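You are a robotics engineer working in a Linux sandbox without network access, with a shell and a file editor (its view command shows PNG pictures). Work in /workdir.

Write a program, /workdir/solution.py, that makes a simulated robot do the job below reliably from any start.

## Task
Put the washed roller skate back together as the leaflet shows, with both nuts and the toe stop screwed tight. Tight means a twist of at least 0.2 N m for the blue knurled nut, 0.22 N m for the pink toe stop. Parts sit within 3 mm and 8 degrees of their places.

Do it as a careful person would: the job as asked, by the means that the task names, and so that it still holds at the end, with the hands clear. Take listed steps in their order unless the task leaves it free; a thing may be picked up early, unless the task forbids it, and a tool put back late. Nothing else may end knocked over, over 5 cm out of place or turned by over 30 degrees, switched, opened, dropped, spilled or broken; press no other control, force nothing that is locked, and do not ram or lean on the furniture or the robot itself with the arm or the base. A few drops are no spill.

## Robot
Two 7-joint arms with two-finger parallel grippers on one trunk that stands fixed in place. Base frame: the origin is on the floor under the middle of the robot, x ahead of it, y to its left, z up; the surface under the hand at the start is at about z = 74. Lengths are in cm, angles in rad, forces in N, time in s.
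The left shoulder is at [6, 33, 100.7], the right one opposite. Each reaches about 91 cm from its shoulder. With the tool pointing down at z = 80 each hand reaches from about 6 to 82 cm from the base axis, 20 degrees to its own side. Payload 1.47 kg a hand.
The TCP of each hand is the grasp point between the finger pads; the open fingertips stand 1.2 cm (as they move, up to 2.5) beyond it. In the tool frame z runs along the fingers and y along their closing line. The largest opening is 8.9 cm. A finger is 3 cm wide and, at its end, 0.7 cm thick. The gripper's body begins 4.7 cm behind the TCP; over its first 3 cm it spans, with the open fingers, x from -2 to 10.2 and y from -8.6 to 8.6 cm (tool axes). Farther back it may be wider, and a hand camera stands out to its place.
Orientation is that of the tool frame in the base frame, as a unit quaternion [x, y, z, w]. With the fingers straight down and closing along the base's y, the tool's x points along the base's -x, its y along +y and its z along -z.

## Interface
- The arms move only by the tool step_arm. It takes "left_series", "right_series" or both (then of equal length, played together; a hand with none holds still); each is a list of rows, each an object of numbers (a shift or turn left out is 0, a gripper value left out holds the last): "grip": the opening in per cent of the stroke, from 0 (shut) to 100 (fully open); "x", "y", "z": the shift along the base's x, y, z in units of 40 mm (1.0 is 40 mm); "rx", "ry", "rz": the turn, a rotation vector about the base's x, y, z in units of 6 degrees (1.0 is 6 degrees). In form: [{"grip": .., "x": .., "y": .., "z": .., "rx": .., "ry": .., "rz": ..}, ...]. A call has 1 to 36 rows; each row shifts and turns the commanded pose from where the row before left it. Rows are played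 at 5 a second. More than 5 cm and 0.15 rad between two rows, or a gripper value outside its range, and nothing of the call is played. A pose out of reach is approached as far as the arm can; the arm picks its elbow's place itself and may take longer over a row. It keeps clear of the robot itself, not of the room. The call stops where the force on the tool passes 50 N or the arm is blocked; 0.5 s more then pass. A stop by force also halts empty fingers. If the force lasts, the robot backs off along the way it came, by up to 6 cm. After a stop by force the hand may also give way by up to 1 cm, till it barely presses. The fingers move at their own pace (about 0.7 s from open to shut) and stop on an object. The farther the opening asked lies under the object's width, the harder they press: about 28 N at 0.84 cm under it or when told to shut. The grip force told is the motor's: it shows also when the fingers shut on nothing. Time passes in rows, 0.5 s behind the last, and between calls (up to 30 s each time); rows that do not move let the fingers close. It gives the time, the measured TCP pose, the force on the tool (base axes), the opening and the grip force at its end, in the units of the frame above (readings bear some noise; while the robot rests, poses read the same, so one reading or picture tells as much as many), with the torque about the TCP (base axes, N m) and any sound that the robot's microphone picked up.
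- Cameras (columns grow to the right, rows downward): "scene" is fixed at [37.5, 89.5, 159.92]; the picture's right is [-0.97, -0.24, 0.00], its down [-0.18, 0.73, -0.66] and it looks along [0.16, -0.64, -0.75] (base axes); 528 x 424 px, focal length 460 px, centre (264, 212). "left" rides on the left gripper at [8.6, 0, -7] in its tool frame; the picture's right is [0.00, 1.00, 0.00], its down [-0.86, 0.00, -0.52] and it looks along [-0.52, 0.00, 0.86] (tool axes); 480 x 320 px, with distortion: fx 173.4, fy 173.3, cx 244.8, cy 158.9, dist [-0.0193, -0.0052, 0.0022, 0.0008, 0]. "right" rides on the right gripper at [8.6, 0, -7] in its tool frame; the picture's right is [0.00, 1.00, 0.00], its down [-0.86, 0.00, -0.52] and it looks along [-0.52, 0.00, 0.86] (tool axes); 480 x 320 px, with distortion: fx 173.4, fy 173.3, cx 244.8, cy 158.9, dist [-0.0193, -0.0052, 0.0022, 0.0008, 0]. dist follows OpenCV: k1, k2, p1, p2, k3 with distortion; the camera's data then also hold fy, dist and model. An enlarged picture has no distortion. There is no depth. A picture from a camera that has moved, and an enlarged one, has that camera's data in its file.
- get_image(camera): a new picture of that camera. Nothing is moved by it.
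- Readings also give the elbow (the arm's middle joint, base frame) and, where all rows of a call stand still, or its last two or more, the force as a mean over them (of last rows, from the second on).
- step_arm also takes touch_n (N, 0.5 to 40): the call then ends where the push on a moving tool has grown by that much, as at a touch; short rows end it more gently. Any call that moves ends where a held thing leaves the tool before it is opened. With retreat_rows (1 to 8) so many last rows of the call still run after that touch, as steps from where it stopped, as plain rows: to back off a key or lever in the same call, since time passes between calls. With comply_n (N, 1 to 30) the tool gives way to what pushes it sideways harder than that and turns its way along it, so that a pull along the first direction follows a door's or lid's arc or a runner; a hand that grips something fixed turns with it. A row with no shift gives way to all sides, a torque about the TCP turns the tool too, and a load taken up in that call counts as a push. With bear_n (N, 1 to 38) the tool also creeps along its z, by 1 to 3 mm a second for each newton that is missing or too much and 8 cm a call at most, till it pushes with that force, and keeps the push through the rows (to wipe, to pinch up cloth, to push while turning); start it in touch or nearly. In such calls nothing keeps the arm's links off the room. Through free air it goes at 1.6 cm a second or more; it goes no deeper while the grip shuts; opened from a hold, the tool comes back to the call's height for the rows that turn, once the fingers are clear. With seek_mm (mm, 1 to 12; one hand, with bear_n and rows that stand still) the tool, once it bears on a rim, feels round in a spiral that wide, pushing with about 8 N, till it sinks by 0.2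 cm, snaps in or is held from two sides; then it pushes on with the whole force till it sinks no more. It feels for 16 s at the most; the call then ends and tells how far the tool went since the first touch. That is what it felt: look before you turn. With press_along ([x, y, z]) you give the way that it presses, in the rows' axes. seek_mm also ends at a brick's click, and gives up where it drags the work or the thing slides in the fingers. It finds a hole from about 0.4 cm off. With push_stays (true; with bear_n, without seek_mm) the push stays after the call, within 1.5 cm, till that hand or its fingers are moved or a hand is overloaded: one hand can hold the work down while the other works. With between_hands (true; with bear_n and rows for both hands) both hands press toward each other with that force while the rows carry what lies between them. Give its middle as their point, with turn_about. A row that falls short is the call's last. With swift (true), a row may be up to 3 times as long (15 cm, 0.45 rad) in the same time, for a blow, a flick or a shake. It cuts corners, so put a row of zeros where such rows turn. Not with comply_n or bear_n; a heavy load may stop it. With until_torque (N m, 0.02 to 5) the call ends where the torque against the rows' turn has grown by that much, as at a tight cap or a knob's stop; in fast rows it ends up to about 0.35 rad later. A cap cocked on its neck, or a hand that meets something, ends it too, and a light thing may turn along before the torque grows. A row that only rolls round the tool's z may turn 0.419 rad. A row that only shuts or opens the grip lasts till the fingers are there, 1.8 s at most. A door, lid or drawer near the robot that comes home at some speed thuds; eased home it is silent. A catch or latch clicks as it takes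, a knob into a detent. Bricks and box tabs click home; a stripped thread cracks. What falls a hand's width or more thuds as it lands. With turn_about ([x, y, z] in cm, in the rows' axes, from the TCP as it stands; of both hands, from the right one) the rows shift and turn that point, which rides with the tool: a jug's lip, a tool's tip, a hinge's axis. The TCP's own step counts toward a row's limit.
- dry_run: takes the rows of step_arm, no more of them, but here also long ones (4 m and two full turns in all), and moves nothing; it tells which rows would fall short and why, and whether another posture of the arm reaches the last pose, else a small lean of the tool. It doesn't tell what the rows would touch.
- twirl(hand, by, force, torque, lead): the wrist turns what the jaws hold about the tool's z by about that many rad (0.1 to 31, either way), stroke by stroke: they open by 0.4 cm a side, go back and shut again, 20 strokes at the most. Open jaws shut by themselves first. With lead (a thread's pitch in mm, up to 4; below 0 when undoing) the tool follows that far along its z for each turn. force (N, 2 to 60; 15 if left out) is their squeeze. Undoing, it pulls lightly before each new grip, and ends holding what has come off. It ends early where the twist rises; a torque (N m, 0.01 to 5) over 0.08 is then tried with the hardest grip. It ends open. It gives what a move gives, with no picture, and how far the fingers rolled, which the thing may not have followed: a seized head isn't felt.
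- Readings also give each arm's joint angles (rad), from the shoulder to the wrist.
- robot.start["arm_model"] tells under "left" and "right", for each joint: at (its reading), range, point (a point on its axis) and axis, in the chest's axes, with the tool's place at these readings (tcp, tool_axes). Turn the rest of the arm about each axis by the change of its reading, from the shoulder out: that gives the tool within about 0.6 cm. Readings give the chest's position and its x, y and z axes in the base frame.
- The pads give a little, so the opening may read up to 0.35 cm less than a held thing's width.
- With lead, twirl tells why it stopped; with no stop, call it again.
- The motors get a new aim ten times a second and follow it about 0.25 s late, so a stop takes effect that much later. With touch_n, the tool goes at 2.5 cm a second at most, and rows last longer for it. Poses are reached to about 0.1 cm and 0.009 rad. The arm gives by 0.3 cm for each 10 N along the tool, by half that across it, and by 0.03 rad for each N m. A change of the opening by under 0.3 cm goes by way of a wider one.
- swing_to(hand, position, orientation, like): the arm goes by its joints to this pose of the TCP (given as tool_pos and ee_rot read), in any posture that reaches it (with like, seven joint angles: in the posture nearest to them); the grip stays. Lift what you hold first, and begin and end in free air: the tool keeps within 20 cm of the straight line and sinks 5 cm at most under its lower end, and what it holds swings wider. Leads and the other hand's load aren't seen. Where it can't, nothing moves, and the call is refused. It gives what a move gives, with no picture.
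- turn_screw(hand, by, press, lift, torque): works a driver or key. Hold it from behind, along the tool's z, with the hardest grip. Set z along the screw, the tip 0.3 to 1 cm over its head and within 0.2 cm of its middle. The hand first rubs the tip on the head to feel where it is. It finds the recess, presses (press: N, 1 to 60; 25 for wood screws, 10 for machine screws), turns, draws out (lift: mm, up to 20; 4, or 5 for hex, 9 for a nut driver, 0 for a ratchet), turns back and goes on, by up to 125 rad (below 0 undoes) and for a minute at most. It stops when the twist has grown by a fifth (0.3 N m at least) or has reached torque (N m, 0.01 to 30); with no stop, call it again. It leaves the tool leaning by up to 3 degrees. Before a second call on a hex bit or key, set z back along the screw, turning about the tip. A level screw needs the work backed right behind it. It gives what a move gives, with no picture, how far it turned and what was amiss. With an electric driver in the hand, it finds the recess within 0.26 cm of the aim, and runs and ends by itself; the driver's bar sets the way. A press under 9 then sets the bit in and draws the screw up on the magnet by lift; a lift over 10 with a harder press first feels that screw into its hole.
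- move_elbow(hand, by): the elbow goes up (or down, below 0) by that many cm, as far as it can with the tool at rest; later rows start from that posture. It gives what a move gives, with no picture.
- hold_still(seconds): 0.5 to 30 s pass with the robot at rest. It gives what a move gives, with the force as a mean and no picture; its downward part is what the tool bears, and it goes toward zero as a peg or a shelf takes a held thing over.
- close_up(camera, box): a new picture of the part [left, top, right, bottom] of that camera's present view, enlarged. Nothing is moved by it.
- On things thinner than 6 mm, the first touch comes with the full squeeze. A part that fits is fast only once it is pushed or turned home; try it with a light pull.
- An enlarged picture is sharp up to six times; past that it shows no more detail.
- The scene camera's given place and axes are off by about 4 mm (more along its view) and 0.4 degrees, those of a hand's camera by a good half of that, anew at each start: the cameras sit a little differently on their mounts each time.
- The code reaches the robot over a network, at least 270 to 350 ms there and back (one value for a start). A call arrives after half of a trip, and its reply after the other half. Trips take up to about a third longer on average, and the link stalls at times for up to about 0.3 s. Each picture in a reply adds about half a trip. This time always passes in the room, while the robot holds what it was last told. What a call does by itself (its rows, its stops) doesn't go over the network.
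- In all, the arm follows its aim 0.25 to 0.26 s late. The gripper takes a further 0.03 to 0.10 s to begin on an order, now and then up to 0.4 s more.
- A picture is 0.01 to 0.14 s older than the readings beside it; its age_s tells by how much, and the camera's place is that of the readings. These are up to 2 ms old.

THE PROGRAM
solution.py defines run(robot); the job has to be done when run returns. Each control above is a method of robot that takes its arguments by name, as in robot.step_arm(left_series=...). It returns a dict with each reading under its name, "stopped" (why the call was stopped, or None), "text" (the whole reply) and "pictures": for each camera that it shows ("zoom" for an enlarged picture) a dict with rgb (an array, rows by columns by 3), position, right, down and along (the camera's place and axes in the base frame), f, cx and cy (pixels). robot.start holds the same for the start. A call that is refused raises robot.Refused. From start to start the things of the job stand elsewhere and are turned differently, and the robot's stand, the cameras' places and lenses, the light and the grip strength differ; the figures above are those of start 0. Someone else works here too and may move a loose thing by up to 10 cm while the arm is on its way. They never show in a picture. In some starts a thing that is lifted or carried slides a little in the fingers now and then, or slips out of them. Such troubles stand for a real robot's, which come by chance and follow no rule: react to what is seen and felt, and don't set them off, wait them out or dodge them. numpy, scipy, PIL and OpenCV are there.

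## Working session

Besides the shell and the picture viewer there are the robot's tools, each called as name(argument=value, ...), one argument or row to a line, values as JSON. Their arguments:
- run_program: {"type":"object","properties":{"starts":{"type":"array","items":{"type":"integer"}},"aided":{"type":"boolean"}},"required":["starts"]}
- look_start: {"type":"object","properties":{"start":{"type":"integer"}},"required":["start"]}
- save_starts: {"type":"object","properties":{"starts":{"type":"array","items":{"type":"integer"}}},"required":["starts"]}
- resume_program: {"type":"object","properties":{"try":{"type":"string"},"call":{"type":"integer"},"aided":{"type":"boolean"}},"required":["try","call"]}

Start 0 reads:
clock: 0.0
left_tool_pos: [36.41, 28.59, 113.39]
left_ee_rot: [0.0, 1.0, 0.0, 0.0]
left_contact_force: [-0.3, 0.2, 0.1]
left_wrist_torque: [0.01, -0.02, -0.02]
left_gripper_width: 8.87
left_grip_force: 0.1
left_joint angles: [1.159, -0.745, -0.6, 2.035, -0.4, 1.744, -2.52]
left_elbow: [1.98, 49.28, 125.07]
right_tool_pos: [37.56, -11.09, 107.02]
right_ee_rot: [0.0, 1.0, 0.0, 0.0]
right_contact_force: [0.7, -0.4, -0.2]
right_wrist_torque: [-0.06, -0.01, -0.02]
right_gripper_width: 8.88
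right_grip_force: 0.1
right_joint angles: [0.946, -0.337, -0.283, 2.068, -0.094, 1.398, -2.447]
right_elbow: [4.29, -37.58, 129.95]
chest position: [0.0, 0.0, 100.7]
chest axes: [[1.0, 0.0, 0.0], [0.0, 1.0, 0.0], [0.0, 0.0, 1.0]]
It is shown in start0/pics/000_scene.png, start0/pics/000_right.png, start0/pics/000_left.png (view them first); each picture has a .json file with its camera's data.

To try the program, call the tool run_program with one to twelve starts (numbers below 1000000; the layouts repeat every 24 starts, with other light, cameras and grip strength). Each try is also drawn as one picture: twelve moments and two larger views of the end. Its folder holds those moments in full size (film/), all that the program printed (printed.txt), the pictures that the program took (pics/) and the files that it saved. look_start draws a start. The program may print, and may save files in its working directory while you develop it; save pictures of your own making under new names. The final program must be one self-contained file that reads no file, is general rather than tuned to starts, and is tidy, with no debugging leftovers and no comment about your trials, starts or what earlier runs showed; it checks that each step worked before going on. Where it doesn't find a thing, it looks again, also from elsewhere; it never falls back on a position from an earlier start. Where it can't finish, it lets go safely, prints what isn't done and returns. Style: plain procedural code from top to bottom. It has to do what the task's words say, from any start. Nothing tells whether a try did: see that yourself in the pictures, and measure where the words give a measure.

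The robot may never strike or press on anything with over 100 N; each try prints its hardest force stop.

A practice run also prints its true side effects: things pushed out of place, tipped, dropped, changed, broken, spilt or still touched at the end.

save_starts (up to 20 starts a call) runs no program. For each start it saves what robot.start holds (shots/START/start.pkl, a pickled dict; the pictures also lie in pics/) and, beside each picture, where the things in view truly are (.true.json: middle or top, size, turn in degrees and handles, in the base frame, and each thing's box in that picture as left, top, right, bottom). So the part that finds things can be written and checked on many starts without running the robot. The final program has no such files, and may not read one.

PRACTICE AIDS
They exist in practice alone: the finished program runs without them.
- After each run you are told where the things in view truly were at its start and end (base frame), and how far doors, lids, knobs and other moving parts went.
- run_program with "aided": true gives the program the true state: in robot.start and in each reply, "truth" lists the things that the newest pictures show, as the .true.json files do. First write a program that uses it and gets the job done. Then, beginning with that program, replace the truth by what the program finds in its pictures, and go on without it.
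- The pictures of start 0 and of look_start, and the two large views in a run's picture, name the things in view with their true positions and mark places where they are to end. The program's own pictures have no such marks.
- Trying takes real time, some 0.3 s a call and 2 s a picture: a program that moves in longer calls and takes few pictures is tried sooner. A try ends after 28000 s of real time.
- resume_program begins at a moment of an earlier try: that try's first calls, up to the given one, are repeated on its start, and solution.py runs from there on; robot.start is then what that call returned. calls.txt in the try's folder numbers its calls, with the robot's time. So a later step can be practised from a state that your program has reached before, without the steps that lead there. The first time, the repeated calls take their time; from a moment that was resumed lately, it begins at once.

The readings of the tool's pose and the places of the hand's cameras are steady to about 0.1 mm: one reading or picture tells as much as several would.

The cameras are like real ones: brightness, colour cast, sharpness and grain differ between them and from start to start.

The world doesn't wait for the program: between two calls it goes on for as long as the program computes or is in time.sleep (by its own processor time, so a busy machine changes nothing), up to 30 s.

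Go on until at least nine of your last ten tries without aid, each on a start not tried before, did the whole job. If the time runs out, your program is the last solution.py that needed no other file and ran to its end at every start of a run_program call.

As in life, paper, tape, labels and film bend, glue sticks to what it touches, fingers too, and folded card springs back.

```bash
cd /workdir; ls -laR . | head -50; for f in start0/pics/*.json; do echo $f; cat $f; echo; done; nproc; free -g; python3 -V
```

```text
.:
total 16
drwxr-xr-x  4 agent agent 4096 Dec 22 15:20 .
drwxr-xr-x 22 root  root  4096 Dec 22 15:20 ..
drwxr-xr-x  2 agent agent 4096 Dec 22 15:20 pics
drwxr-xr-x  3 agent agent 4096 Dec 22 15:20 start0

./pics:
total 8
drwxr-xr-x 2 agent agent 4096 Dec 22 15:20 .
drwxr-xr-x 4 agent agent 4096 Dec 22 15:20 ..

./start0:
total 12
drwxr-xr-x 3 agent agent 4096 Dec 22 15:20 .
drwxr-xr-x 4 agent agent 4096 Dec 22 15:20 ..
drwxr-xr-x 2 agent agent 4096 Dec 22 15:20 pics

./start0/pics:
total 728
drwxr-xr-x 2 agent agent   4096 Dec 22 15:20 .
drwxr-xr-x 3 agent agent   4096 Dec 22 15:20 ..
-rw-r--r-- 1 agent agent    272 Jan  1  1970 000_left.json
-rw-r--r-- 1 agent agent 206397 Jan  1  1970 000_left.png
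-rw-r--r-- 1 agent agent    273 Jan  1  1970 000_right.json
-rw-r--r-- 1 agent agent 195323 Jan  1  1970 000_right.png
-rw-r--r-- 1 agent agent    193 Jan  1  1970 000_scene.json
-rw-r--r-- 1 agent agent 317860 Jan  1  1970 000_scene.png
start0/pics/000_left.json
{"position": [27.77, 28.58, 120.54], "right": [0.0019, 1.0, 0.0024], "down": [0.8558, -0.0028, 0.5173], "along": [0.5173, 0.0011, -0.8558], "f": 173.4, "cx": 244.8, "cy": 158.9, "fy": 173.3, "dist": [-0.0193, -0.0052, 0.0022, 0.0008, 0], "model": "radial", "age_s": 0.021}
start0/pics/000_right.json
{"position": [28.97, -11.07, 114.07], "right": [0.0018, 1.0, 0.0025], "down": [0.8558, -0.0029, 0.5173], "along": [0.5173, 0.0012, -0.8558], "f": 173.4, "cx": 244.8, "cy": 158.9, "fy": 173.3, "dist": [-0.0193, -0.0052, 0.0022, 0.0008, 0], "model": "radial", "age_s": 0.036}
start0/pics/000_scene.json
{"position": [37.5, 89.5, 159.92], "right": [-0.9698, -0.2438, 0.0], "down": [-0.1836, 0.7303, -0.658], "along": [0.1604, -0.6381, -0.753], "f": 459.8, "cx": 264.0, "cy": 212.0, "age_s": 0.025}
2
               total        used        free      shared  buff/cache   available
Mem:               3           0           3           0           0           3
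Swap:              0           0           0
Python 3.13.15
```

View /workdir/start0/pics/000_scene.png

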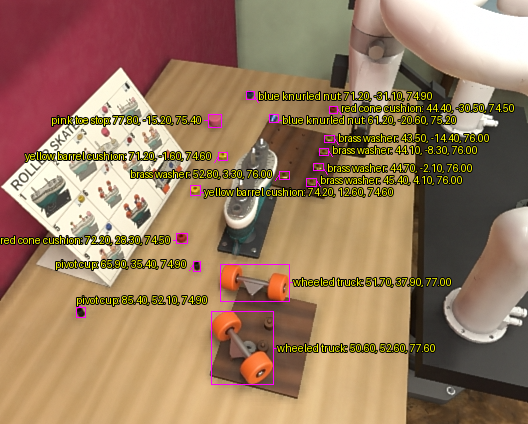

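View /workdir/start0/pics/000_right.png

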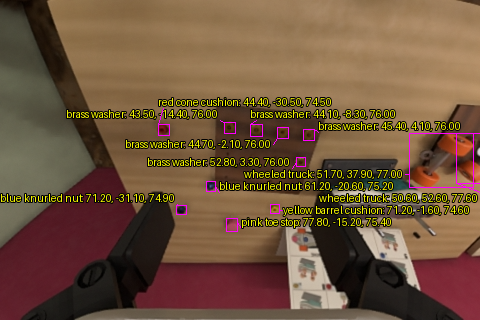

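View /workdir/start0/pics/000_left.png

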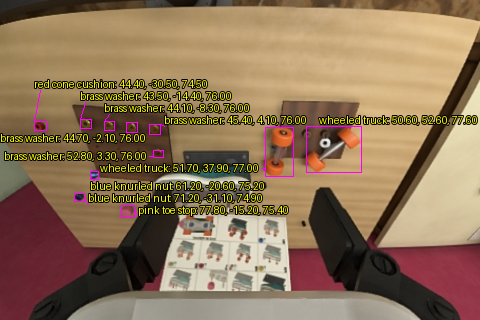

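save_starts(
  starts=[0,1,2,3,4,5,6,7,8,9,10,11],
)

```text
shots/0: start.pkl, pics/000_scene.true.json, pics/000_right.true.json, pics/000_left.true.json
shots/1: start.pkl, pics/000_scene.true.json, pics/000_right.true.json, pics/000_left.true.json
shots/2: start.pkl, pics/000_scene.true.json, pics/000_right.true.json, pics/000_left.true.json
shots/3: start.pkl, pics/000_scene.true.json, pics/000_right.true.json, pics/000_left.true.json
shots/4: start.pkl, pics/000_scene.true.json, pics/000_right.true.json, pics/000_left.true.json
shots/5: start.pkl, pics/000_scene.true.json, pics/000_right.true.json, pics/000_left.true.json
shots/6: start.pkl, pics/000_scene.true.json, pics/000_right.true.json, pics/000_left.true.json
shots/7: start.pkl, pics/000_scene.true.json, pics/000_right.true.json, pics/000_left.true.json
shots/8: start.pkl, pics/000_scene.true.json, pics/000_right.true.json, pics/000_left.true.json
shots/9: start.pkl, pics/000_scene.true.json, pics/000_right.true.json, pics/000_left.true.json
shots/10: start.pkl, pics/000_scene.true.json, pics/000_right.true.json, pics/000_left.true.json
shots/11: start.pkl, pics/000_scene.true.json, pics/000_right.true.json, pics/000_left.true.json
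```

save_starts(
  starts=[12,13,14,15,16,17,18,19,20,21,22,23],
)

```text
shots/12: start.pkl, pics/000_scene.true.json, pics/000_right.true.json, pics/000_left.true.json
shots/13: start.pkl, pics/000_scene.true.json, pics/000_right.true.json, pics/000_left.true.json
shots/14: start.pkl, pics/000_scene.true.json, pics/000_right.true.json, pics/000_left.true.json
shots/15: start.pkl, pics/000_scene.true.json, pics/000_right.true.json, pics/000_left.true.json
shots/16: start.pkl, pics/000_scene.true.json, pics/000_right.true.json, pics/000_left.true.json
shots/17: start.pkl, pics/000_scene.true.json, pics/000_right.true.json, pics/000_left.true.json
shots/18: start.pkl, pics/000_scene.true.json, pics/000_right.true.json, pics/000_left.true.json
shots/19: start.pkl, pics/000_scene.true.json, pics/000_right.true.json, pics/000_left.true.json
shots/20: start.pkl, pics/000_scene.true.json, pics/000_right.true.json, pics/000_left.true.json
shots/21: start.pkl, pics/000_scene.true.json, pics/000_right.true.json, pics/000_left.true.json
shots/22: start.pkl, pics/000_scene.true.json, pics/000_right.true.json, pics/000_left.true.json
shots/23: start.pkl, pics/000_scene.true.json, pics/000_right.true.json, pics/000_left.true.json
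```

```bash
cd /workdir; ls -R shots/0; cat shots/0/pics/000_scene.true.json; echo; python3 -c "
import pickle
d=pickle.load(open('shots/0/start.pkl','rb'))
for k,v in d.items():
    if k=='pictures':
        for c,p in v.items(): print(c,{a:(b if a!='rgb' else b.shape) for a,b in p.items()})
    else: print(k,repr(v))
"; pip list 2>/dev/null
```

```text
shots/0:
pics
start.pkl

shots/0/pics:
000_left.json
000_left.png
000_left.true.json
000_right.json
000_right.png
000_right.true.json
000_scene.json
000_scene.png
000_scene.true.json
{"time_s": 0.0, "things": [{"name": "brass washer", "centre": [45.4, 4.1, 76.0], "size": [2.6, 2.5, 0.4], "yaw": -96.0, "tilt": 0, "foot_top_z": [75.8, 76.2], "box": [306, 178, 316, 186]}, {"name": "brass washer", "centre": [44.7, -2.1, 76.0], "size": [2.6, 2.5, 0.4], "yaw": -96.0, "tilt": 0, "foot_top_z": [75.8, 76.2], "box": [313, 163, 323, 170]}, {"name": "brass washer", "centre": [44.1, -8.3, 76.0], "size": [2.6, 2.5, 0.4], "yaw": -96.0, "tilt": 0, "foot_top_z": [75.8, 76.2], "box": [319, 148, 328, 155]}, {"name": "brass washer", "centre": [43.5, -14.4, 76.0], "size": [2.6, 2.5, 0.4], "yaw": -96.0, "tilt": 0, "foot_top_z": [75.8, 76.2], "box": [324, 135, 334, 142]}, {"name": "brass washer", "centre": [52.8, 3.3, 76.0], "size": [2.6, 2.5, 0.4], "yaw": -96.0, "tilt": 0, "foot_top_z": [75.8, 76.2], "box": [279, 171, 289, 179]}, {"name": "pivot cup", "centre": [85.4, 52.1, 74.9], "size": [1.4, 1.3, 1.9], "yaw": -104.0, "tilt": 0, "foot_top_z": [74.0, 75.9], "box": [76, 307, 85, 317]}, {"name": "yellow barrel cushion", "centre": [74.2, 12.6, 74.6], "size": [2.5, 2.4, 1.2], "yaw": -125.0, "tilt": 0, "foot_top_z": [74.0, 75.2], "box": [190, 185, 200, 195]}, {"name": "red cone cushion", "centre": [44.4, -30.5, 74.5], "size": [2.5, 2.4, 1.1], "yaw":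 171.0, "tilt": 0, "foot_top_z": [74.0, 75.1], "box": [329, 106, 337, 113]}, {"name": "wheeled truck", "centre": [50.6, 52.6, 77.6], "size": [6.4, 13.6, 6.4], "yaw": 47.0, "tilt": 19, "foot_top_z": [73.1, 82.0], "box": [211, 311, 273, 384]}, {"name": "pivot cup", "centre": [65.9, 35.4, 74.9], "size": [1.4, 1.3, 1.9], "yaw": -145.0, "tilt": 0, "foot_top_z": [74.0, 75.9], "box": [193, 261, 200, 271]}, {"name": "yellow barrel cushion", "centre": [71.2, -1.6, 74.6], "size": [2.5, 2.4, 1.2], "yaw": -52.0, "tilt": 0, "foot_top_z": [74.0, 75.2], "box": [218, 152, 227, 160]}, {"name": "red cone cushion", "centre": [72.2, 28.3, 74.5], "size": [2.5, 2.4, 1.1], "yaw": 139.0, "tilt": 0, "foot_top_z": [74.0, 75.1], "box": [176, 233, 187, 243]}, {"name": "wheeled truck", "centre": [51.7, 37.9, 77.0], "size": [6.4, 13.6, 6.4], "yaw": 80.0, "tilt": 31, "foot_top_z": [71.7, 82.3], "box": [220, 264, 289, 301]}, {"name": "blue knurled nut", "centre": [71.2, -31.1, 74.9], "size": [2.5, 2.4, 1.8], "yaw": -73.0, "tilt": 0, "foot_top_z": [74.0, 75.8], "box": [246, 91, 254, 99]}, {"name": "blue knurled nut", "centre": [61.2, -20.6, 75.2], "size": [2.5, 2.4, 1.8], "yaw": 141.0, "tilt": 53, "foot_top_z": [73.3, 77.1], "box": [269, 114, 278, 122]}, {"name": "pink toe stop", "centre": [77.8, -15.2, 75.4], "size": [3.8, 3.6, 2.7], "yaw": -79.0, "tilt": 0, "foot_top_z": [74.0, 76.7], "box": [208, 114, 221, 127]}]}
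stopped None
text 'clock: 0.0\nleft_tool_pos: [36.41, 28.59, 113.39]\nleft_ee_rot: [0.0, 1.0, 0.0, 0.0]\nleft_contact_force: [-0.3, 0.2, 0.1]\nleft_wrist_torque: [0.01, -0.02, -0.02]\nleft_gripper_width: 8.87\nleft_grip_force: 0.1\nleft_joint angles: [1.159, -0.745, -0.6, 2.035, -0.4, 1.744, -2.52]\nleft_elbow: [1.98, 49.28, 125.07]\nright_tool_pos: [37.56, -11.09, 107.02]\nright_ee_rot: [0.0, 1.0, 0.0, 0.0]\nright_contact_force: [0.7, -0.4, -0.2]\nright_wrist_torque: [-0.06, -0.01, -0.02]\nright_gripper_width: 8.88\nright_grip_force: 0.1\nright_joint angles: [0.946, -0.337, -0.283, 2.068, -0.094, 1.398, -2.447]\nright_elbow: [4.29, -37.58, 129.95]\nchest position: [0.0, 0.0, 100.7]\nchest axes: [[1.0, 0.0, 0.0], [0.0, 1.0, 0.0], [0.0, 0.0, 1.0]]'
clock 0.0
left_tool_pos [36.41, 28.59, 113.39]
left_ee_rot [0.0, 1.0, 0.0, 0.0]
left_contact_force [-0.3, 0.2, 0.1]
left_wrist_torque [0.01, -0.02, -0.02]
left_gripper_width 8.87
left_grip_force 0.1
left_joint angles [1.159, -0.745, -0.6, 2.035, -0.4, 1.744, -2.52]
left_elbow [1.98, 49.28, 125.07]
right_tool_pos [37.56, -11.09, 107.02]
right_ee_rot [0.0, 1.0, 0.0, 0.0]
right_contact_force [0.7, -0.4, -0.2]
right_wrist_torque [-0.06, -0.01, -0.02]
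right_gripper_width 8.88
right_grip_force 0.1
right_joint angles [0.946, -0.337, -0.283, 2.068, -0.094, 1.398, -2.447]
right_elbow [4.29, -37.58, 129.95]
chest position [0.0, 0.0, 100.7]
chest axes [[1.0, 0.0, 0.0], [0.0, 1.0, 0.0], [0.0, 0.0, 1.0]]
scene {'position': array([ 37.5 ,  89.5 , 159.92]), 'right': array([-0.9698, -0.2438,  0.    ]), 'down': array([-0.1836,  0.7303, -0.658 ]), 'along': array([ 0.1604, -0.6381, -0.753 ]), 'f': 459.8, 'cx': 264.0, 'cy': 212.0, 'age_s': 0.025, 'rgb': (424, 528, 3)}
right {'position': array([ 28.97, -11.07, 114.07]), 'right': array([0.0018, 1.    , 0.0025]), 'down': array([ 0.8558, -0.0029,  0.5173]), 'along': array([ 0.5173,  0.0012, -0.8558]), 'f': 173.4, 'cx': 244.8, 'cy': 158.9, 'fy': 173.3, 'dist': array([-0.0193, -0.0052,  0.0022,  0.0008,  0.    ]), 'model': 'radial', 'age_s': 0.036, 'rgb': (320, 480, 3)}
left {'position': array([ 27.77,  28.58, 120.54]), 'right': array([0.0019, 1.    , 0.0024]), 'down': array([ 0.8558, -0.0028,  0.5173]), 'along': array([ 0.5173,  0.0011, -0.8558]), 'f': 173.4, 'cx': 244.8, 'cy': 158.9, 'fy': 173.3, 'dist': array([-0.0193, -0.0052,  0.0022,  0.0008,  0.    ]), 'model': 'radial', 'age_s': 0.021, 'rgb': (320, 480, 3)}
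arm_model {'left': {'at': [1.1596, -0.74543, -0.60022, 2.03453, -0.39916, 1.74393, -2.52043], 'range': [[-3.05433, 3.05433], [-2.02458, 2.05949], [-3.05433, 3.05433], [-0.05236, 3.15905], [-3.05433, 3.05433], [-1.65806, 3.10669], [-3.05433, 3.05433]], 'point': [[6.0, 33.0, 0.0], [6.0, 33.0, 0.0], [-1.94, 51.22, 21.53], [2.05, 49.48, 24.47], [30.24, 33.01, 37.39], [30.24, 33.01, 37.39], [36.42, 28.59, 27.68]], 'axis': [[0.0, 0.0, -1.0], [0.9166, 0.3997, 0.0], [0.2711, -0.6217, -0.7348], [0.5905, 0.7103, -0.3831], [-0.8011, 0.5733, -0.1718], [0.582, 0.8132, -0.0004], [0.0006, 0.0, 1.0]], 'slides': [False, False, False, False, False, False, False], 'tcp': [36.41, 28.59, 12.7], 'tool_axes': [[-1.0, 0.0, 0.0006], [0.0, 1.0, 0.0], [-0.0006, 0.0, -1.0]]}, 'right': {'at': [0.94649, -0.33632, -0.28327, 2.06891, -0.09355, 1.39749, -2.44713], 'range': [[-3.05433, 3.05433], [-2.02458, 2.05949], [-3.05433, 3.05433], [-0.05236, 3.15905], [-3.05433, 3.05433], [-1.65806, 3.10669], [-3.05433, 3.05433]], 'point': [[6.0, -33.0, 0.0], [6.0, -33.0, 0.0], [0.35, -40.85, 27.66], [4.32, -37.84, 29.32], [31.73, -15.96, 31.01], [31.73, -15.96, 31.01], [37.57, -11.09, 21.31]], 'axis': [[0.0, 0.0, 1.0], [-0.8114, 0.5845, 0.0], [-0.1929, -0.2678, 0.944], [-0.6248, 0.7753, 0.0923], [0.7568, 0.6304, -0.1726], [-0.64, 0.7684, 0.0003], [-0.0004, 0.0001, -1.0]], 'slides': [False, False, False, False, False, False, False], 'tcp': [37.56, -11.09, 6.33], 'tool_axes': [[-1.0, 0.0, 0.0004], [0.0, 1.0, 0.0001], [-0.0004, 0.0001, -1.0]]}}
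```

```bash
cd /workdir; mkdir -p v; python3 -c "
from PIL import Image
for g in range(2):
    W=Image.new('RGB',(528*4,424*3))
    for i in range(12):
        W.paste(Image.open(f'shots/{g*12+i}/pics/000_scene.png'),(528*(i%4),424*(i//4)))
    W.save(f'v/all{g}.png')
"; python3 -c "import cv2,numpy,scipy,PIL;print(cv2.__version__,numpy.__version__,scipy.__version__,PIL.__version__)"; python3 -c "help('modules')" 2>/dev/null| tr -s ' \n' ' ' | head -c 4000; which gcc g++ cc
```

```text
4.12.0 2.3.5 1.16.1 12.3.0
 Please wait a moment while I gather a list of all available modules... OpenGL _stat fcntl readline PIL _statistics filecmp reprlib __future__ _string fileinput resource __hello__ _strptime fnmatch rlcompleter __phello__ _struct fractions robot_link _abc _suggestions fsspec runpy _aix_support _symtable ftplib sched _android_support _sysconfig functools scipy _apple_support _sysconfigdata__linux_x86_64-linux-gnu gc secrets _ast _testbuffer genericpath select _asyncio _testcapi getopt selectors _bisect _testclinic getpass shelve _blake2 _testclinic_limited gettext shlex _bz2 _testexternalinspection glfw shutil _codecs _testimportmultiple glob signal _codecs_cn _testinternalcapi graphlib site _codecs_hk _testlimitedcapi grp smtplib _codecs_iso2022 _testmultiphase gzip socket _codecs_jp _testsinglephase hashlib socketserver _codecs_kr _thread heapq sqlite3 _codecs_tw _threading_local hmac sre_compile _collections _tokenize html sre_constants _collections_abc _tracemalloc http sre_parse _colorize _typing idlelib ssl _compat_pickle _uuid imaplib stat _compression _warnings importlib statistics _contextvars _weakref importlib_resources string _csv _weakrefset inspect stringprep _ctypes _xxtestfuzz io struct _ctypes_test _zoneinfo ipaddress subprocess _curses abc itertools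 symtable _curses_panel absl json sys _datetime antigravity keyword sysconfig _dbm argparse linecache syslog _decimal array locale tabnanny _elementtree ast logging tarfile _functools asyncio lzma tempfile _gdbm atexit mailbox termios _hashlib base64 marshal test _heapq bdb math textwrap _imp binascii mimetypes this _interpchannels bisect mmap threading _interpqueues builtins modulefinder time _interpreters bz2 mujoco timeit _io cProfile multiprocessing tkinter _ios_support calendar netrc token _json cmath ntpath tokenize _locale cmd nturl2path tomllib _lsprof code numbers trace _lzma codecs numpy traceback _markupbase codeop opcode tracemalloc _md5 collections operator tty _multibytecodec colorsys optparse turtle _multiprocessing compileall os turtledemo _opcode concurrent pathlib types _opcode_metadata configparser pdb typing _operator contextlib pickle typing_extensions _osx_support contextvars pickletools unicodedata _pickle copy pkgutil unittest _posixshmem copyreg platform urllib _posixsubprocess csv plistlib uuid _py_abc ctypes poplib venv _pydatetime curses posix warnings _pydecimal cv2 posixpath wave _pyio dataclasses pprint weakref _pylong datetime profile webbrowser _pyrepl dbm pstats wsgiref _queue decimal pty xml _random difflib pwd xmlrpc _sha1 dis py_compile xxlimited _sha2 doctest pyclbr xxlimited_35 _sha3 email pydoc xxsubtype _signal encodings pydoc_data zipapp _sitebuiltins ensurepip pyexpat zipfile _socket enum queue zipimport _sqlite3 errno quopri zipp _sre etils random zlib _ssl faulthandler re zoneinfo Enter any module name to get more help. Or, type "modules spam" to search for modules whose name or summary contain the string "spam". which: no gcc in (/usr/local/sbin:/usr/local/bin:/usr/sbin:/usr/bin:/sbin:/bin)
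which: no g++ in (/usr/local/sbin:/usr/local/bin:/usr/sbin:/usr/bin:/sbin:/bin)
which: no cc in (/usr/local/sbin:/usr/local/bin:/usr/sbin:/usr/bin:/sbin:/bin)
```

View /workdir/v/all0.png

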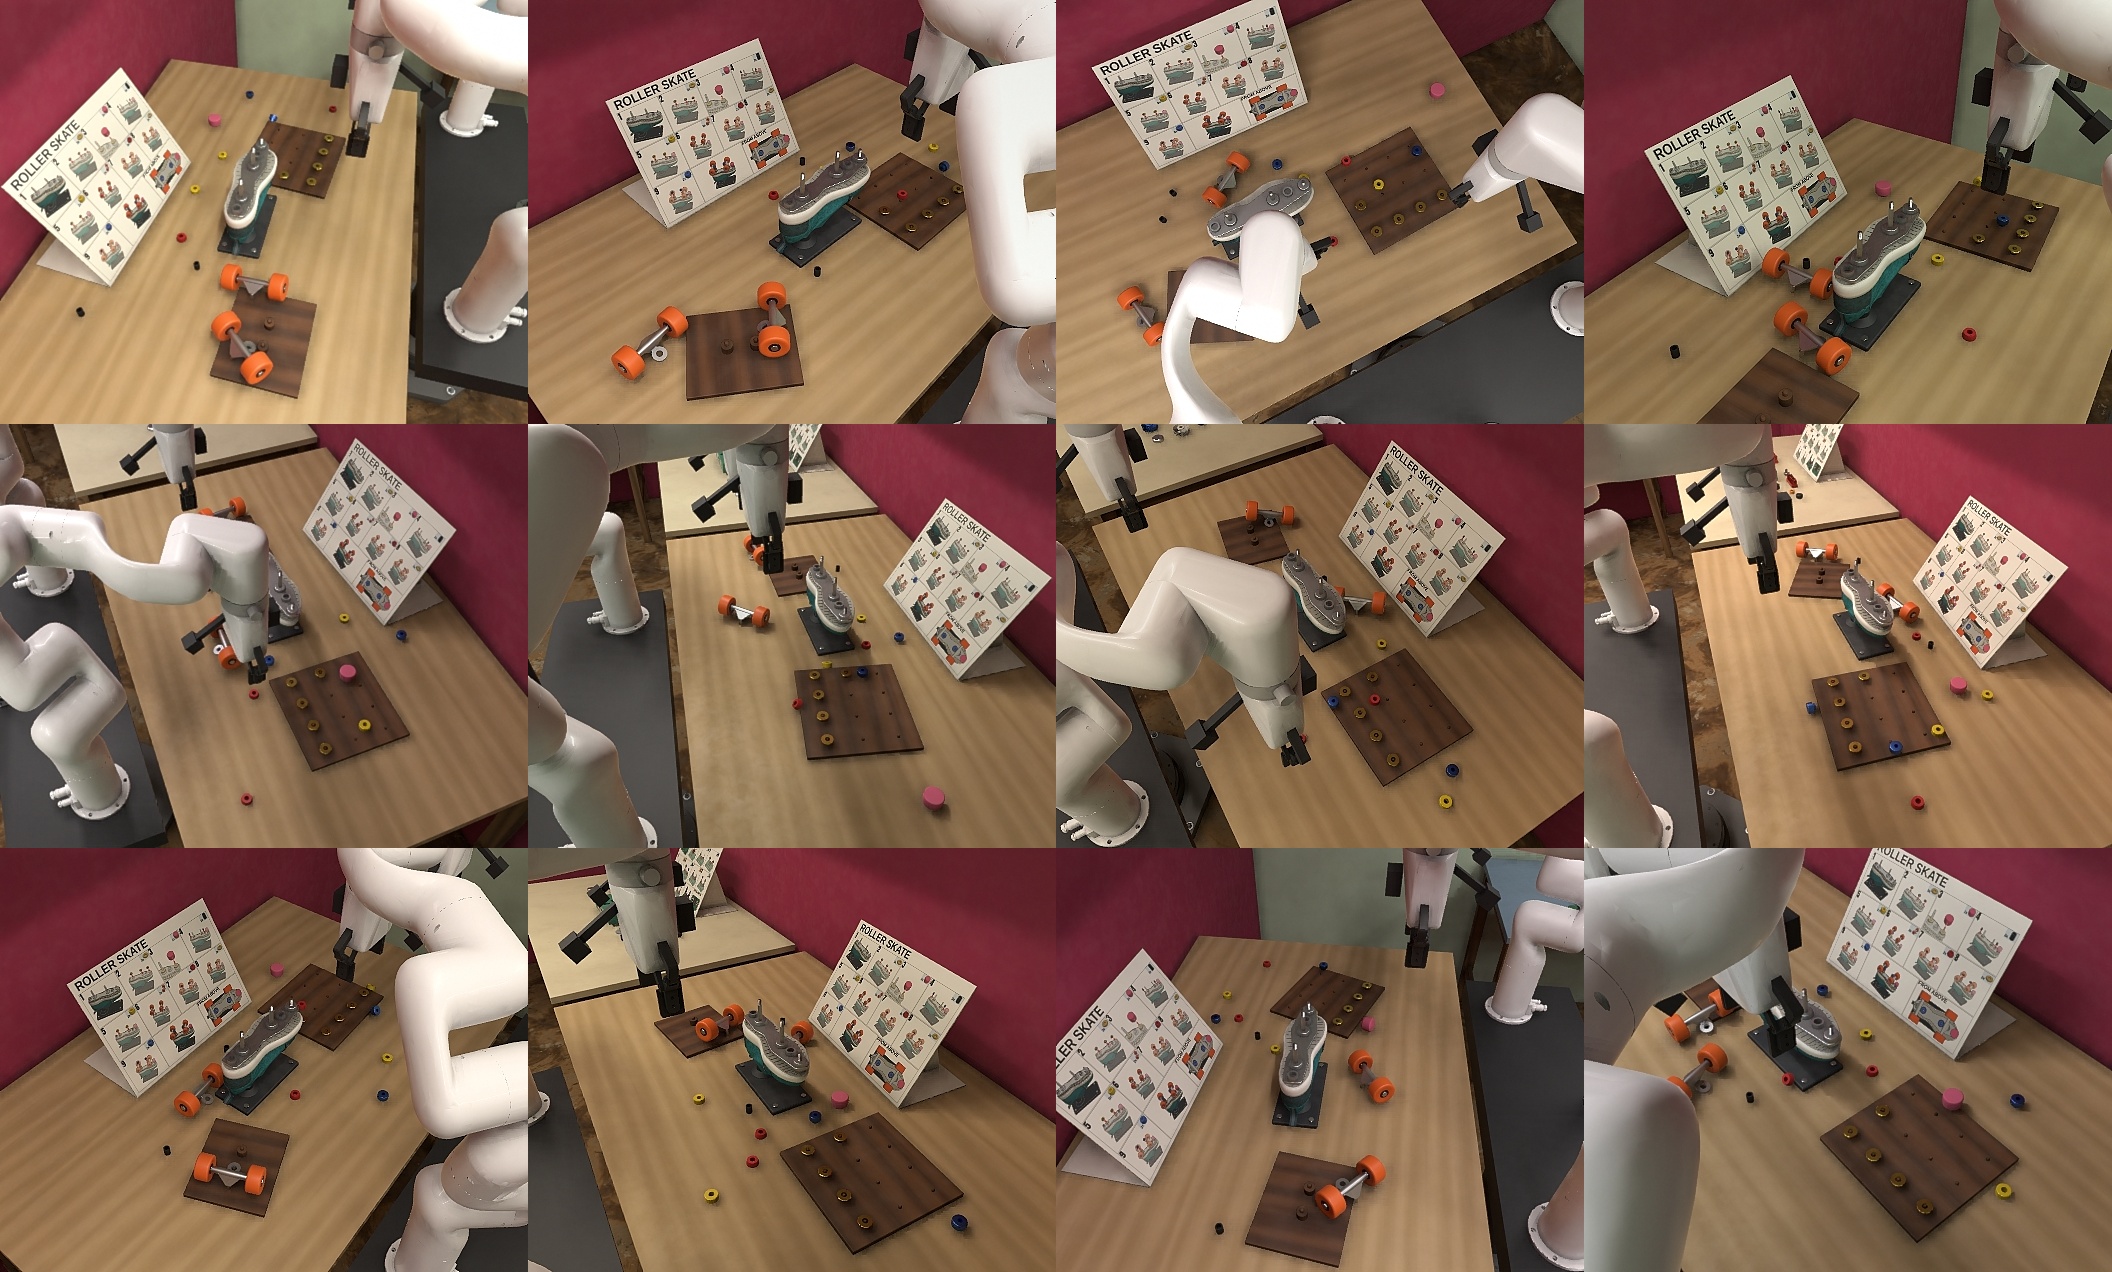

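View /workdir/v/all1.png

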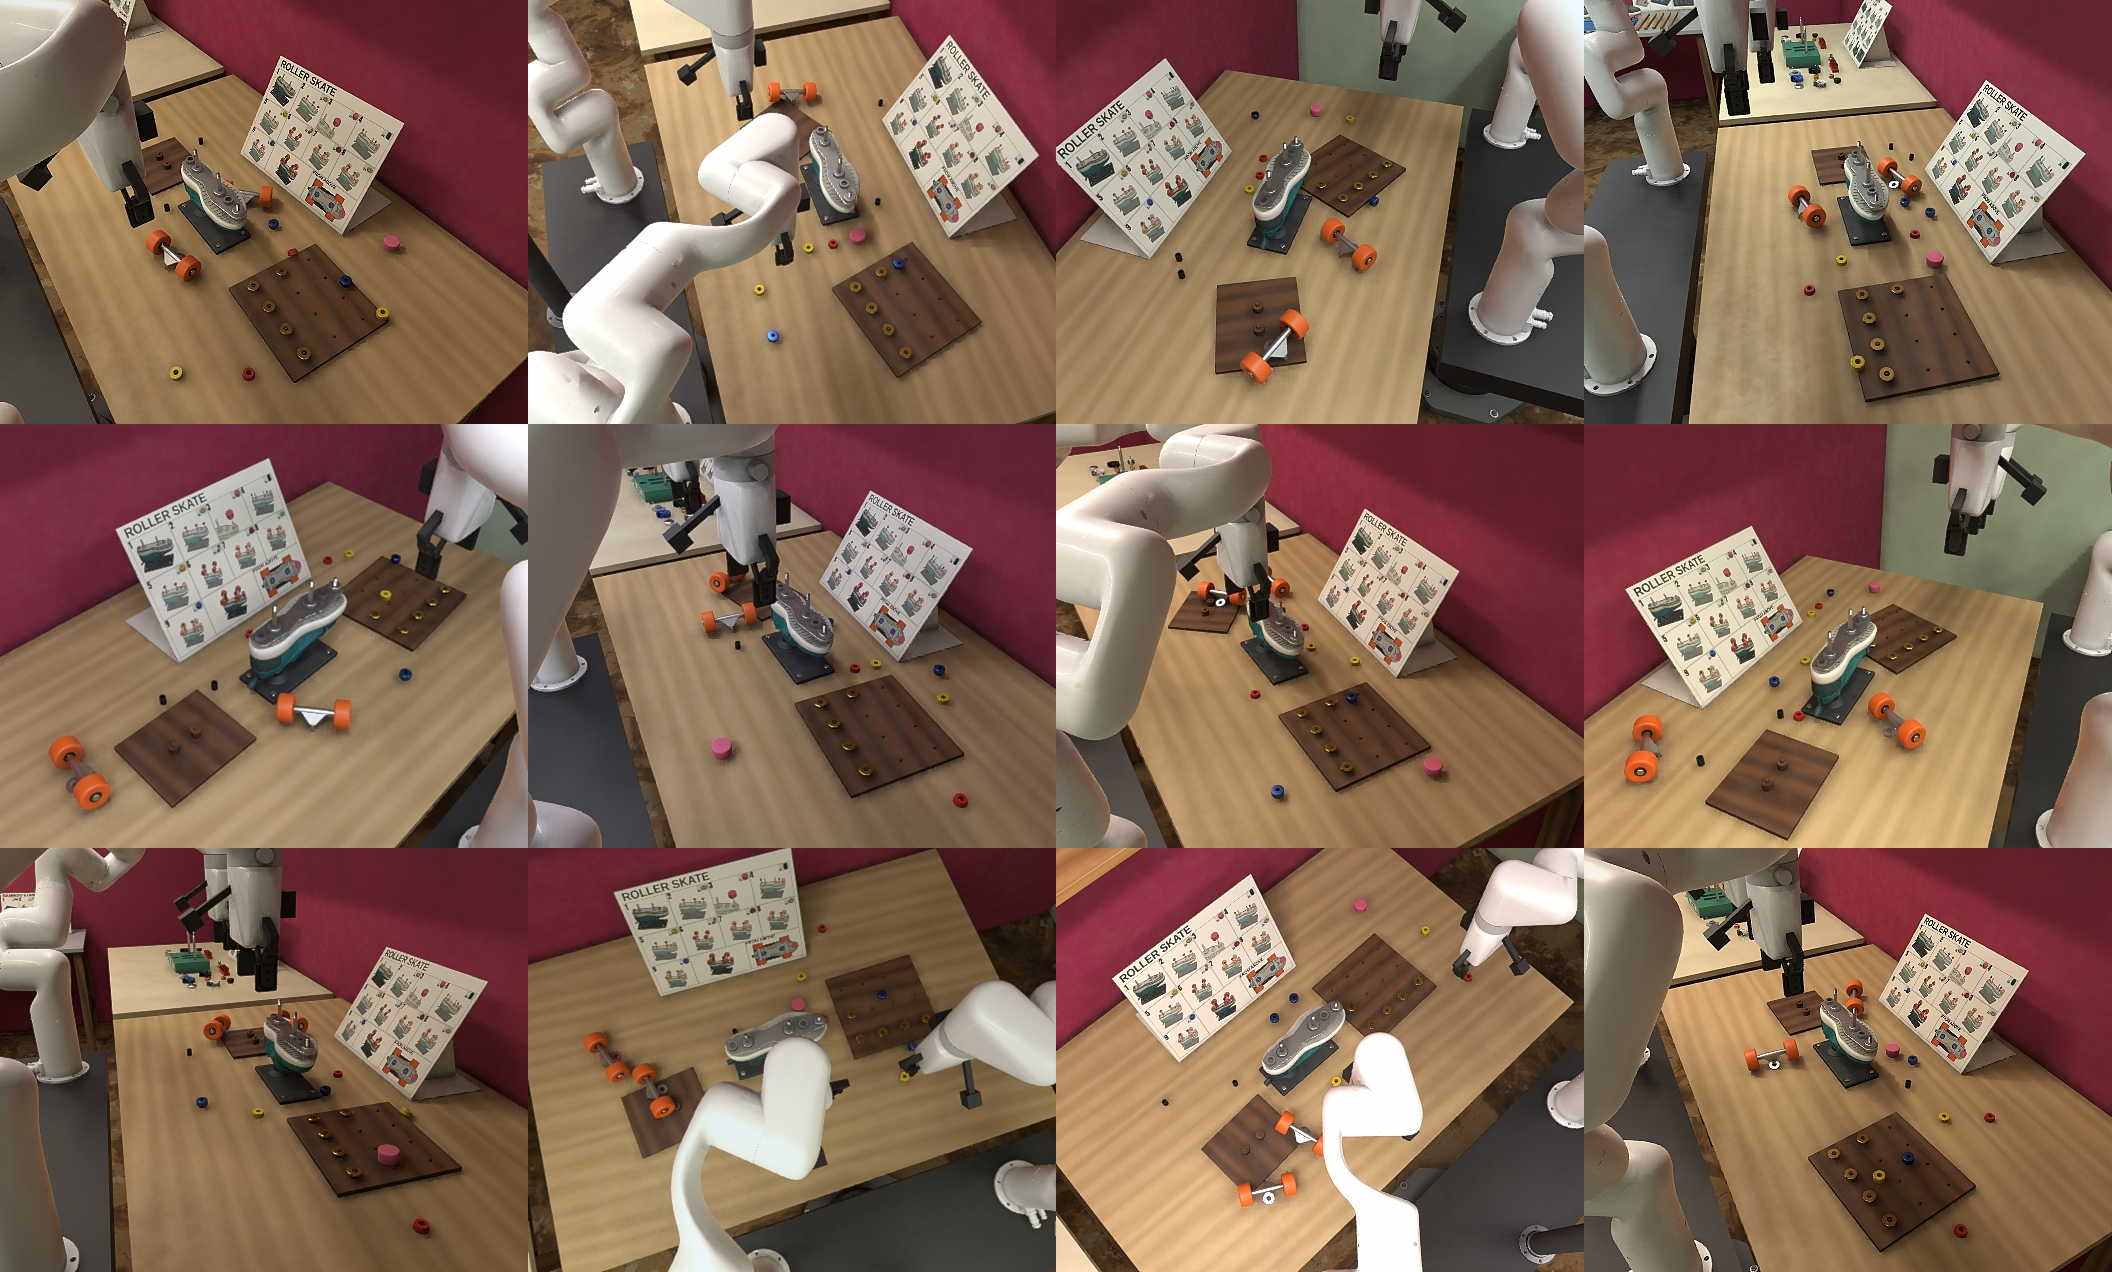

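```bash
cd /workdir; cat > solution.py <<'E'
from PIL import Image
import json
def run(robot):
    print(json.dumps(robot.start.get('truth')))
    r=robot.close_up(camera='scene',box=[70,30,290,235])
    print(r['text']); print({k:(v if k!='rgb' else v.shape) for k,v in r['pictures']['zoom'].items()})
    Image.fromarray(r['pictures']['zoom']['rgb']).save('leaf.png')
    for i,b in enumerate([[80,70,170,150],[160,35,250,125],[95,125,185,215],[170,105,270,195],[230,135,360,265],[70,270,280,400]]):
        r=robot.close_up(camera='scene',box=b)
        Image.fromarray(r['pictures']['zoom']['rgb']).save(f'z{i}.png')
E
python3 - <<'E'
import json,glob
for s in range(24):
    T={}
    for c in ['scene','left','right']:
        for t in json.load(open(f'/workdir/shots/{s}/pics/000_{c}.true.json'))['things']:
            T[(t['name'],tuple(t['centre']))]=t
    print(s,' | '.join(f"{k[0].split()[-2][:3]} {k[1][0]:.0f},{k[1][1]:.0f},{k[1][2]}"+(f" t{t['tilt']}" if t['tilt'] else '') for k,t in sorted(T.items())))
E
```

```text
0 knu 61,-21,75.2 t53 | knu 71,-31,74.9 | bra 44,-14,76.0 | bra 44,-8,76.0 | bra 45,-2,76.0 | bra 45,4,76.0 | bra 53,3,76.0 | toe 78,-15,75.4 | piv 66,35,74.9 | piv 85,52,74.9 | con 44,-30,74.5 | con 72,28,74.5 | whe 51,53,77.6 t19 | whe 52,38,77.0 t31 | bar 71,-2,74.6 | bar 74,13,74.6
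1 knu 51,-24,75.2 t90 | knu 73,-14,74.9 | bra 43,-19,76.0 | bra 43,-12,76.0 | bra 43,-6,76.0 | bra 43,0,76.0 | bra 51,0,76.0 | toe 42,-38,75.4 | piv 50,24,74.9 | piv 78,-0,74.9 | con 52,-8,75.5 | con 74,13,74.5 | whe 46,40,77.6 t19 | whe 58,58,76.6 t19 | bar 58,-30,74.6 | bar 72,-2,74.6
2 knu 57,-18,75.9 | knu 70,14,74.9 | bra 43,0,76.0 | bra 44,-6,76.0 | bra 44,-12,76.0 | bra 44,-18,76.0 | bra 51,1,76.0 | toe 69,-31,75.4 | piv 69,45,74.9 | piv 75,40,74.9 | con 46,11,74.5 | con 62,-1,75.5 | whe 50,58,76.6 t20 | whe 71,28,76.6 t19 | bar 53,-6,75.6 | bar 63,10,74.6
3 knu 47,-12,75.9 | knu 65,9,74.9 | bra 42,-3,76.0 | bra 42,-9,76.0 | bra 42,-16,76.0 | bra 43,-22,76.0 | bra 49,-3,76.0 | toe 76,-10,75.4 | piv 75,22,74.9 | piv 79,53,74.9 | con 40,22,74.5 | con 70,18,74.5 | whe 61,39,76.6 t19 | whe 72,27,76.6 t19 | bar 54,7,74.6 | bar 58,-25,75.2 t90
4 knu 51,-15,74.9 | knu 85,-20,74.9 | bra 54,-42,76.0 | bra 54,-36,76.0 | bra 54,-30,76.0 | bra 54,-24,76.0 | bra 61,-24,76.0 | toe 67,-27,76.3 | piv 45,14,74.9 | piv 47,4,74.9 | con 34,-46,74.5 | con 44,-23,74.5 | whe 42,-7,76.6 t19 | whe 58,39,77.0 t7 | bar 64,-40,75.6 | bar 74,-10,74.6
5 knu 61,-5,75.9 | knu 76,6,74.9 | bra 47,-21,76.0 | bra 48,-15,76.0 | bra 49,-9,76.0 | bra 50,-3,76.0 | bra 57,-4,76.0 | par 56,-13,75.1 | toe 61,-38,75.4 | con 43,-10,75.3 t51 | con 66,6,74.5 | tru 58,43,75.6 | whe 38,25,76.6 t19 | whe 48,57,76.7 t21 | bar 54,1,75.1 t33 | bar 69,16,74.6
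6 knu 55,-35,75.9 | knu 68,-60,74.9 | bra 58,-52,76.0 | bra 58,-46,76.0 | bra 58,-40,76.0 | bra 58,-34,76.0 | bra 66,-34,76.0 | toe 48,-28,75.4 | con 44,-38,74.5 | con 63,-39,75.5 | whe 70,27,77.6 t22 | whe 76,-13,76.6 t19 | bar 63,-64,74.6 | bar 74,-27,74.6
7 knu 42,-16,75.2 t90 | knu 55,-33,75.9 | bra 47,-30,76.0 | bra 48,-24,76.0 | bra 48,-17,76.0 | bra 49,-11,76.0 | bra 56,-12,76.0 | par 56,-21,75.1 | toe 76,-22,75.4 | piv 77,-7,74.9 | con 54,-44,74.5 | con 76,-2,74.5 | whe 64,49,76.6 t19 | whe 76,11,76.6 t19 | bar 65,-32,75.6 | bar 81,-26,74.6
8 knu 32,2,74.9 | knu 48,-22,75.2 t51 | bra 53,-13,76.0 | bra 53,-7,76.0 | bra 54,-26,76.0 | bra 54,-19,76.0 | bra 61,-7,76.0 | toe 78,-20,75.4 | piv 60,43,74.9 | piv 70,12,74.9 | con 48,14,74.5 | con 64,-12,75.5 | whe 45,40,78.2 | whe 64,27,76.6 t19 | bar 37,-9,74.6 | bar 54,-30,75.1 t34
9 knu 60,-0,74.9 | knu 68,-35,74.9 | bra 54,-27,76.0 | bra 54,-21,76.0 | bra 54,-15,76.0 | bra 54,-9,76.0 | bra 61,-9,76.0 | toe 68,1,75.4 | piv 49,9,74.9 | con 44,-5,74.5 | con 48,1,74.5 | tru 52,45,75.6 | whe 56,40,77.6 t19 | whe 68,25,76.8 t14 | bar 34,-9,74.6 | bar 41,17,74.6
10 knu 59,-46,75.9 | knu 85,-18,74.9 | bra 46,-37,76.0 | bra 48,-31,76.0 | bra 50,-26,76.0 | bra 52,-20,76.0 | bra 59,-22,76.0 | toe 44,-20,75.7 t85 | piv 67,40,74.9 | piv 72,-12,74.9 | con 77,-47,74.5 | con 79,-20,74.5 | whe 42,0,76.6 t19 | whe 45,30,77.0 t8 | bar 67,-8,74.6 | bar 85,-29,74.6
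11 knu 74,26,74.9 | knu 82,-22,74.9 | bra 54,-27,76.0 | bra 54,-21,76.0 | bra 54,-15,76.0 | bra 54,-9,76.0 | bra 61,-9,76.0 | toe 72,-15,76.3 | piv 44,10,74.9 | con 52,9,75.2 t50 | con 67,1,74.5 | whe 38,19,76.6 t19 | whe 47,33,76.8 t14 | bar 66,-33,74.6 | bar 72,9,74.6
12 knu 70,-5,74.9 | knu 72,-29,75.9 | bra 54,-37,76.0 | bra 54,-31,76.0 | bra 54,-24,76.0 | bra 54,-18,76.0 | bra 62,-19,76.0 | toe 88,-27,75.4 | piv 50,16,74.9 | piv 72,36,74.9 | con 43,-34,74.5 | con 68,-15,75.2 t44 | whe 44,-1,76.6 t19 | whe 69,7,76.6 t19 | bar 32,-26,74.6 | bar 73,-39,75.6
13 knu 33,-20,74.9 | knu 66,-11,75.9 | bra 55,-14,76.0 | bra 56,-20,76.0 | bra 58,-26,76.0 | bra 60,-32,76.0 | bra 62,-12,76.0 | par 64,-21,75.1 | toe 60,-1,75.4 | piv 69,8,74.9 | piv 83,41,74.9 | con 54,-1,74.5 | whe 36,30,76.6 t19 | whe 58,50,77.0 t31 | bar 33,-8,74.6 | bar 48,-0,74.6
14 knu 38,7,75.2 t90 | knu 81,-21,74.9 | bra 37,-7,76.0 | bra 40,-2,76.0 | bra 42,4,76.0 | bra 45,9,76.0 | bra 52,6,76.0 | toe 64,-28,75.4 | piv 73,42,74.9 | piv 76,38,74.9 | con 69,6,74.5 | con 71,-2,74.5 | whe 40,25,76.6 t18 | whe 47,54,77.6 t19 | bar 53,-28,74.6 | bar 70,12,74.6
15 knu 70,4,74.9 | knu 76,-2,74.9 | bra 52,-27,76.0 | bra 52,-33,76.0 | bra 52,-39,76.0 | bra 52,-46,76.0 | bra 59,-27,76.0 | toe 70,-20,75.4 | piv 80,27,74.9 | con 42,-22,74.5 | con 69,-9,74.5 | whe 44,5,76.6 t19 | whe 71,14,76.6 t19 | bar 48,-42,75.6 | bar 50,-15,74.6
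16 knu 39,11,74.9 | knu 64,-20,75.9 | bra 47,0,76.0 | bra 47,-6,76.0 | bra 48,-12,76.0 | bra 48,-18,76.0 | bra 54,1,76.0 | toe 65,11,75.4 | piv 65,40,74.9 | piv 69,50,74.9 | con 71,24,74.5 | con 77,-9,74.5 | whe 45,32,76.6 t19 | whe 65,71,76.6 t19 | bar 57,-7,75.6 | bar 74,-15,74.6
17 knu 84,-6,74.9 | bra 53,-22,76.0 | bra 53,-16,76.0 | bra 54,-10,76.0 | bra 54,-4,76.0 | bra 62,-4,76.0 | par 61,-14,75.1 | toe 32,-6,75.4 | piv 46,24,74.9 | con 65,-34,74.5 | con 68,4,74.5 | whe 48,34,76.6 t19 | whe 55,54,77.0 t31 | bar 73,3,74.6 | bar 79,-13,74.6
18 knu 39,-15,74.9 | knu 66,0,75.9 | bra 54,-17,76.0 | bra 54,-11,76.0 | bra 54,-5,76.0 | bra 54,1,76.0 | bra 61,1,76.0 | toe 69,-26,75.4 | piv 70,43,74.9 | con 48,14,74.5 | con 72,33,74.5 | tru 52,54,75.6 | whe 57,56,77.6 t19 | whe 74,58,76.6 t19 | bar 69,24,74.6 | bar 75,13,74.6
19 knu 73,19,74.9 | knu 82,-27,74.9 | bra 44,-19,76.0 | bra 47,-13,76.0 | bra 49,-8,76.0 | bra 51,-2,76.0 | bra 58,-5,76.0 | toe 70,-36,75.4 | piv 66,28,74.9 | piv 73,46,74.9 | con 62,26,74.5 | con 81,-19,74.5 | whe 42,21,76.6 t19 | whe 84,49,76.6 t19 | bar 71,8,74.6 | bar 81,-13,74.6
20 knu 36,5,74.9 | knu 65,2,74.9 | bra 56,-28,76.0 | bra 56,-22,76.0 | bra 56,-16,76.0 | bra 57,-10,76.0 | bra 64,-10,76.0 | toe 64,-27,76.4 t3 | piv 38,35,74.9 | con 61,-42,74.5 | con 72,10,74.5 | tru 58,38,75.6 | whe 49,46,77.0 t31 | whe 72,45,76.6 t19 | bar 47,-2,74.6 | bar 77,-12,75.1 t30
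21 knu 48,-21,75.2 t90 | knu 64,-18,75.9 | bra 54,-27,76.0 | bra 54,-21,76.0 | bra 54,-15,76.0 | bra 54,-9,76.0 | bra 61,-9,76.0 | par 61,-18,75.1 | toe 68,4,75.4 | piv 38,16,74.9 | con 62,-2,74.5 | con 88,-10,74.5 | whe 57,46,77.6 t20 | whe 69,56,76.6 t19 | bar 41,-16,74.6 | bar 76,0,74.6
22 knu 76,7,74.9 | knu 77,-1,74.9 | bra 57,-10,76.0 | bra 57,-16,76.0 | bra 57,-23,76.0 | bra 57,-29,76.0 | bra 64,-10,76.0 | toe 86,-35,75.4 | piv 69,27,74.9 | piv 77,43,74.9 | con 49,3,74.5 | con 49,-41,74.5 | whe 42,39,76.7 t15 | whe 47,23,77.0 t31 | bar 52,7,74.6 | bar 67,-43,74.6
23 knu 54,-32,75.9 | knu 74,-4,74.9 | bra 41,-24,76.0 | bra 41,-30,76.0 | bra 42,-36,76.0 | bra 43,-42,76.0 | bra 48,-23,76.0 | toe 71,2,75.4 | piv 63,47,74.9 | piv 68,-11,74.9 | con 54,-49,74.5 | con 78,-30,74.5 | whe 41,13,76.6 t19 | whe 74,29,76.6 t19 | bar 46,-33,75.6 | bar 68,-25,74.6
```

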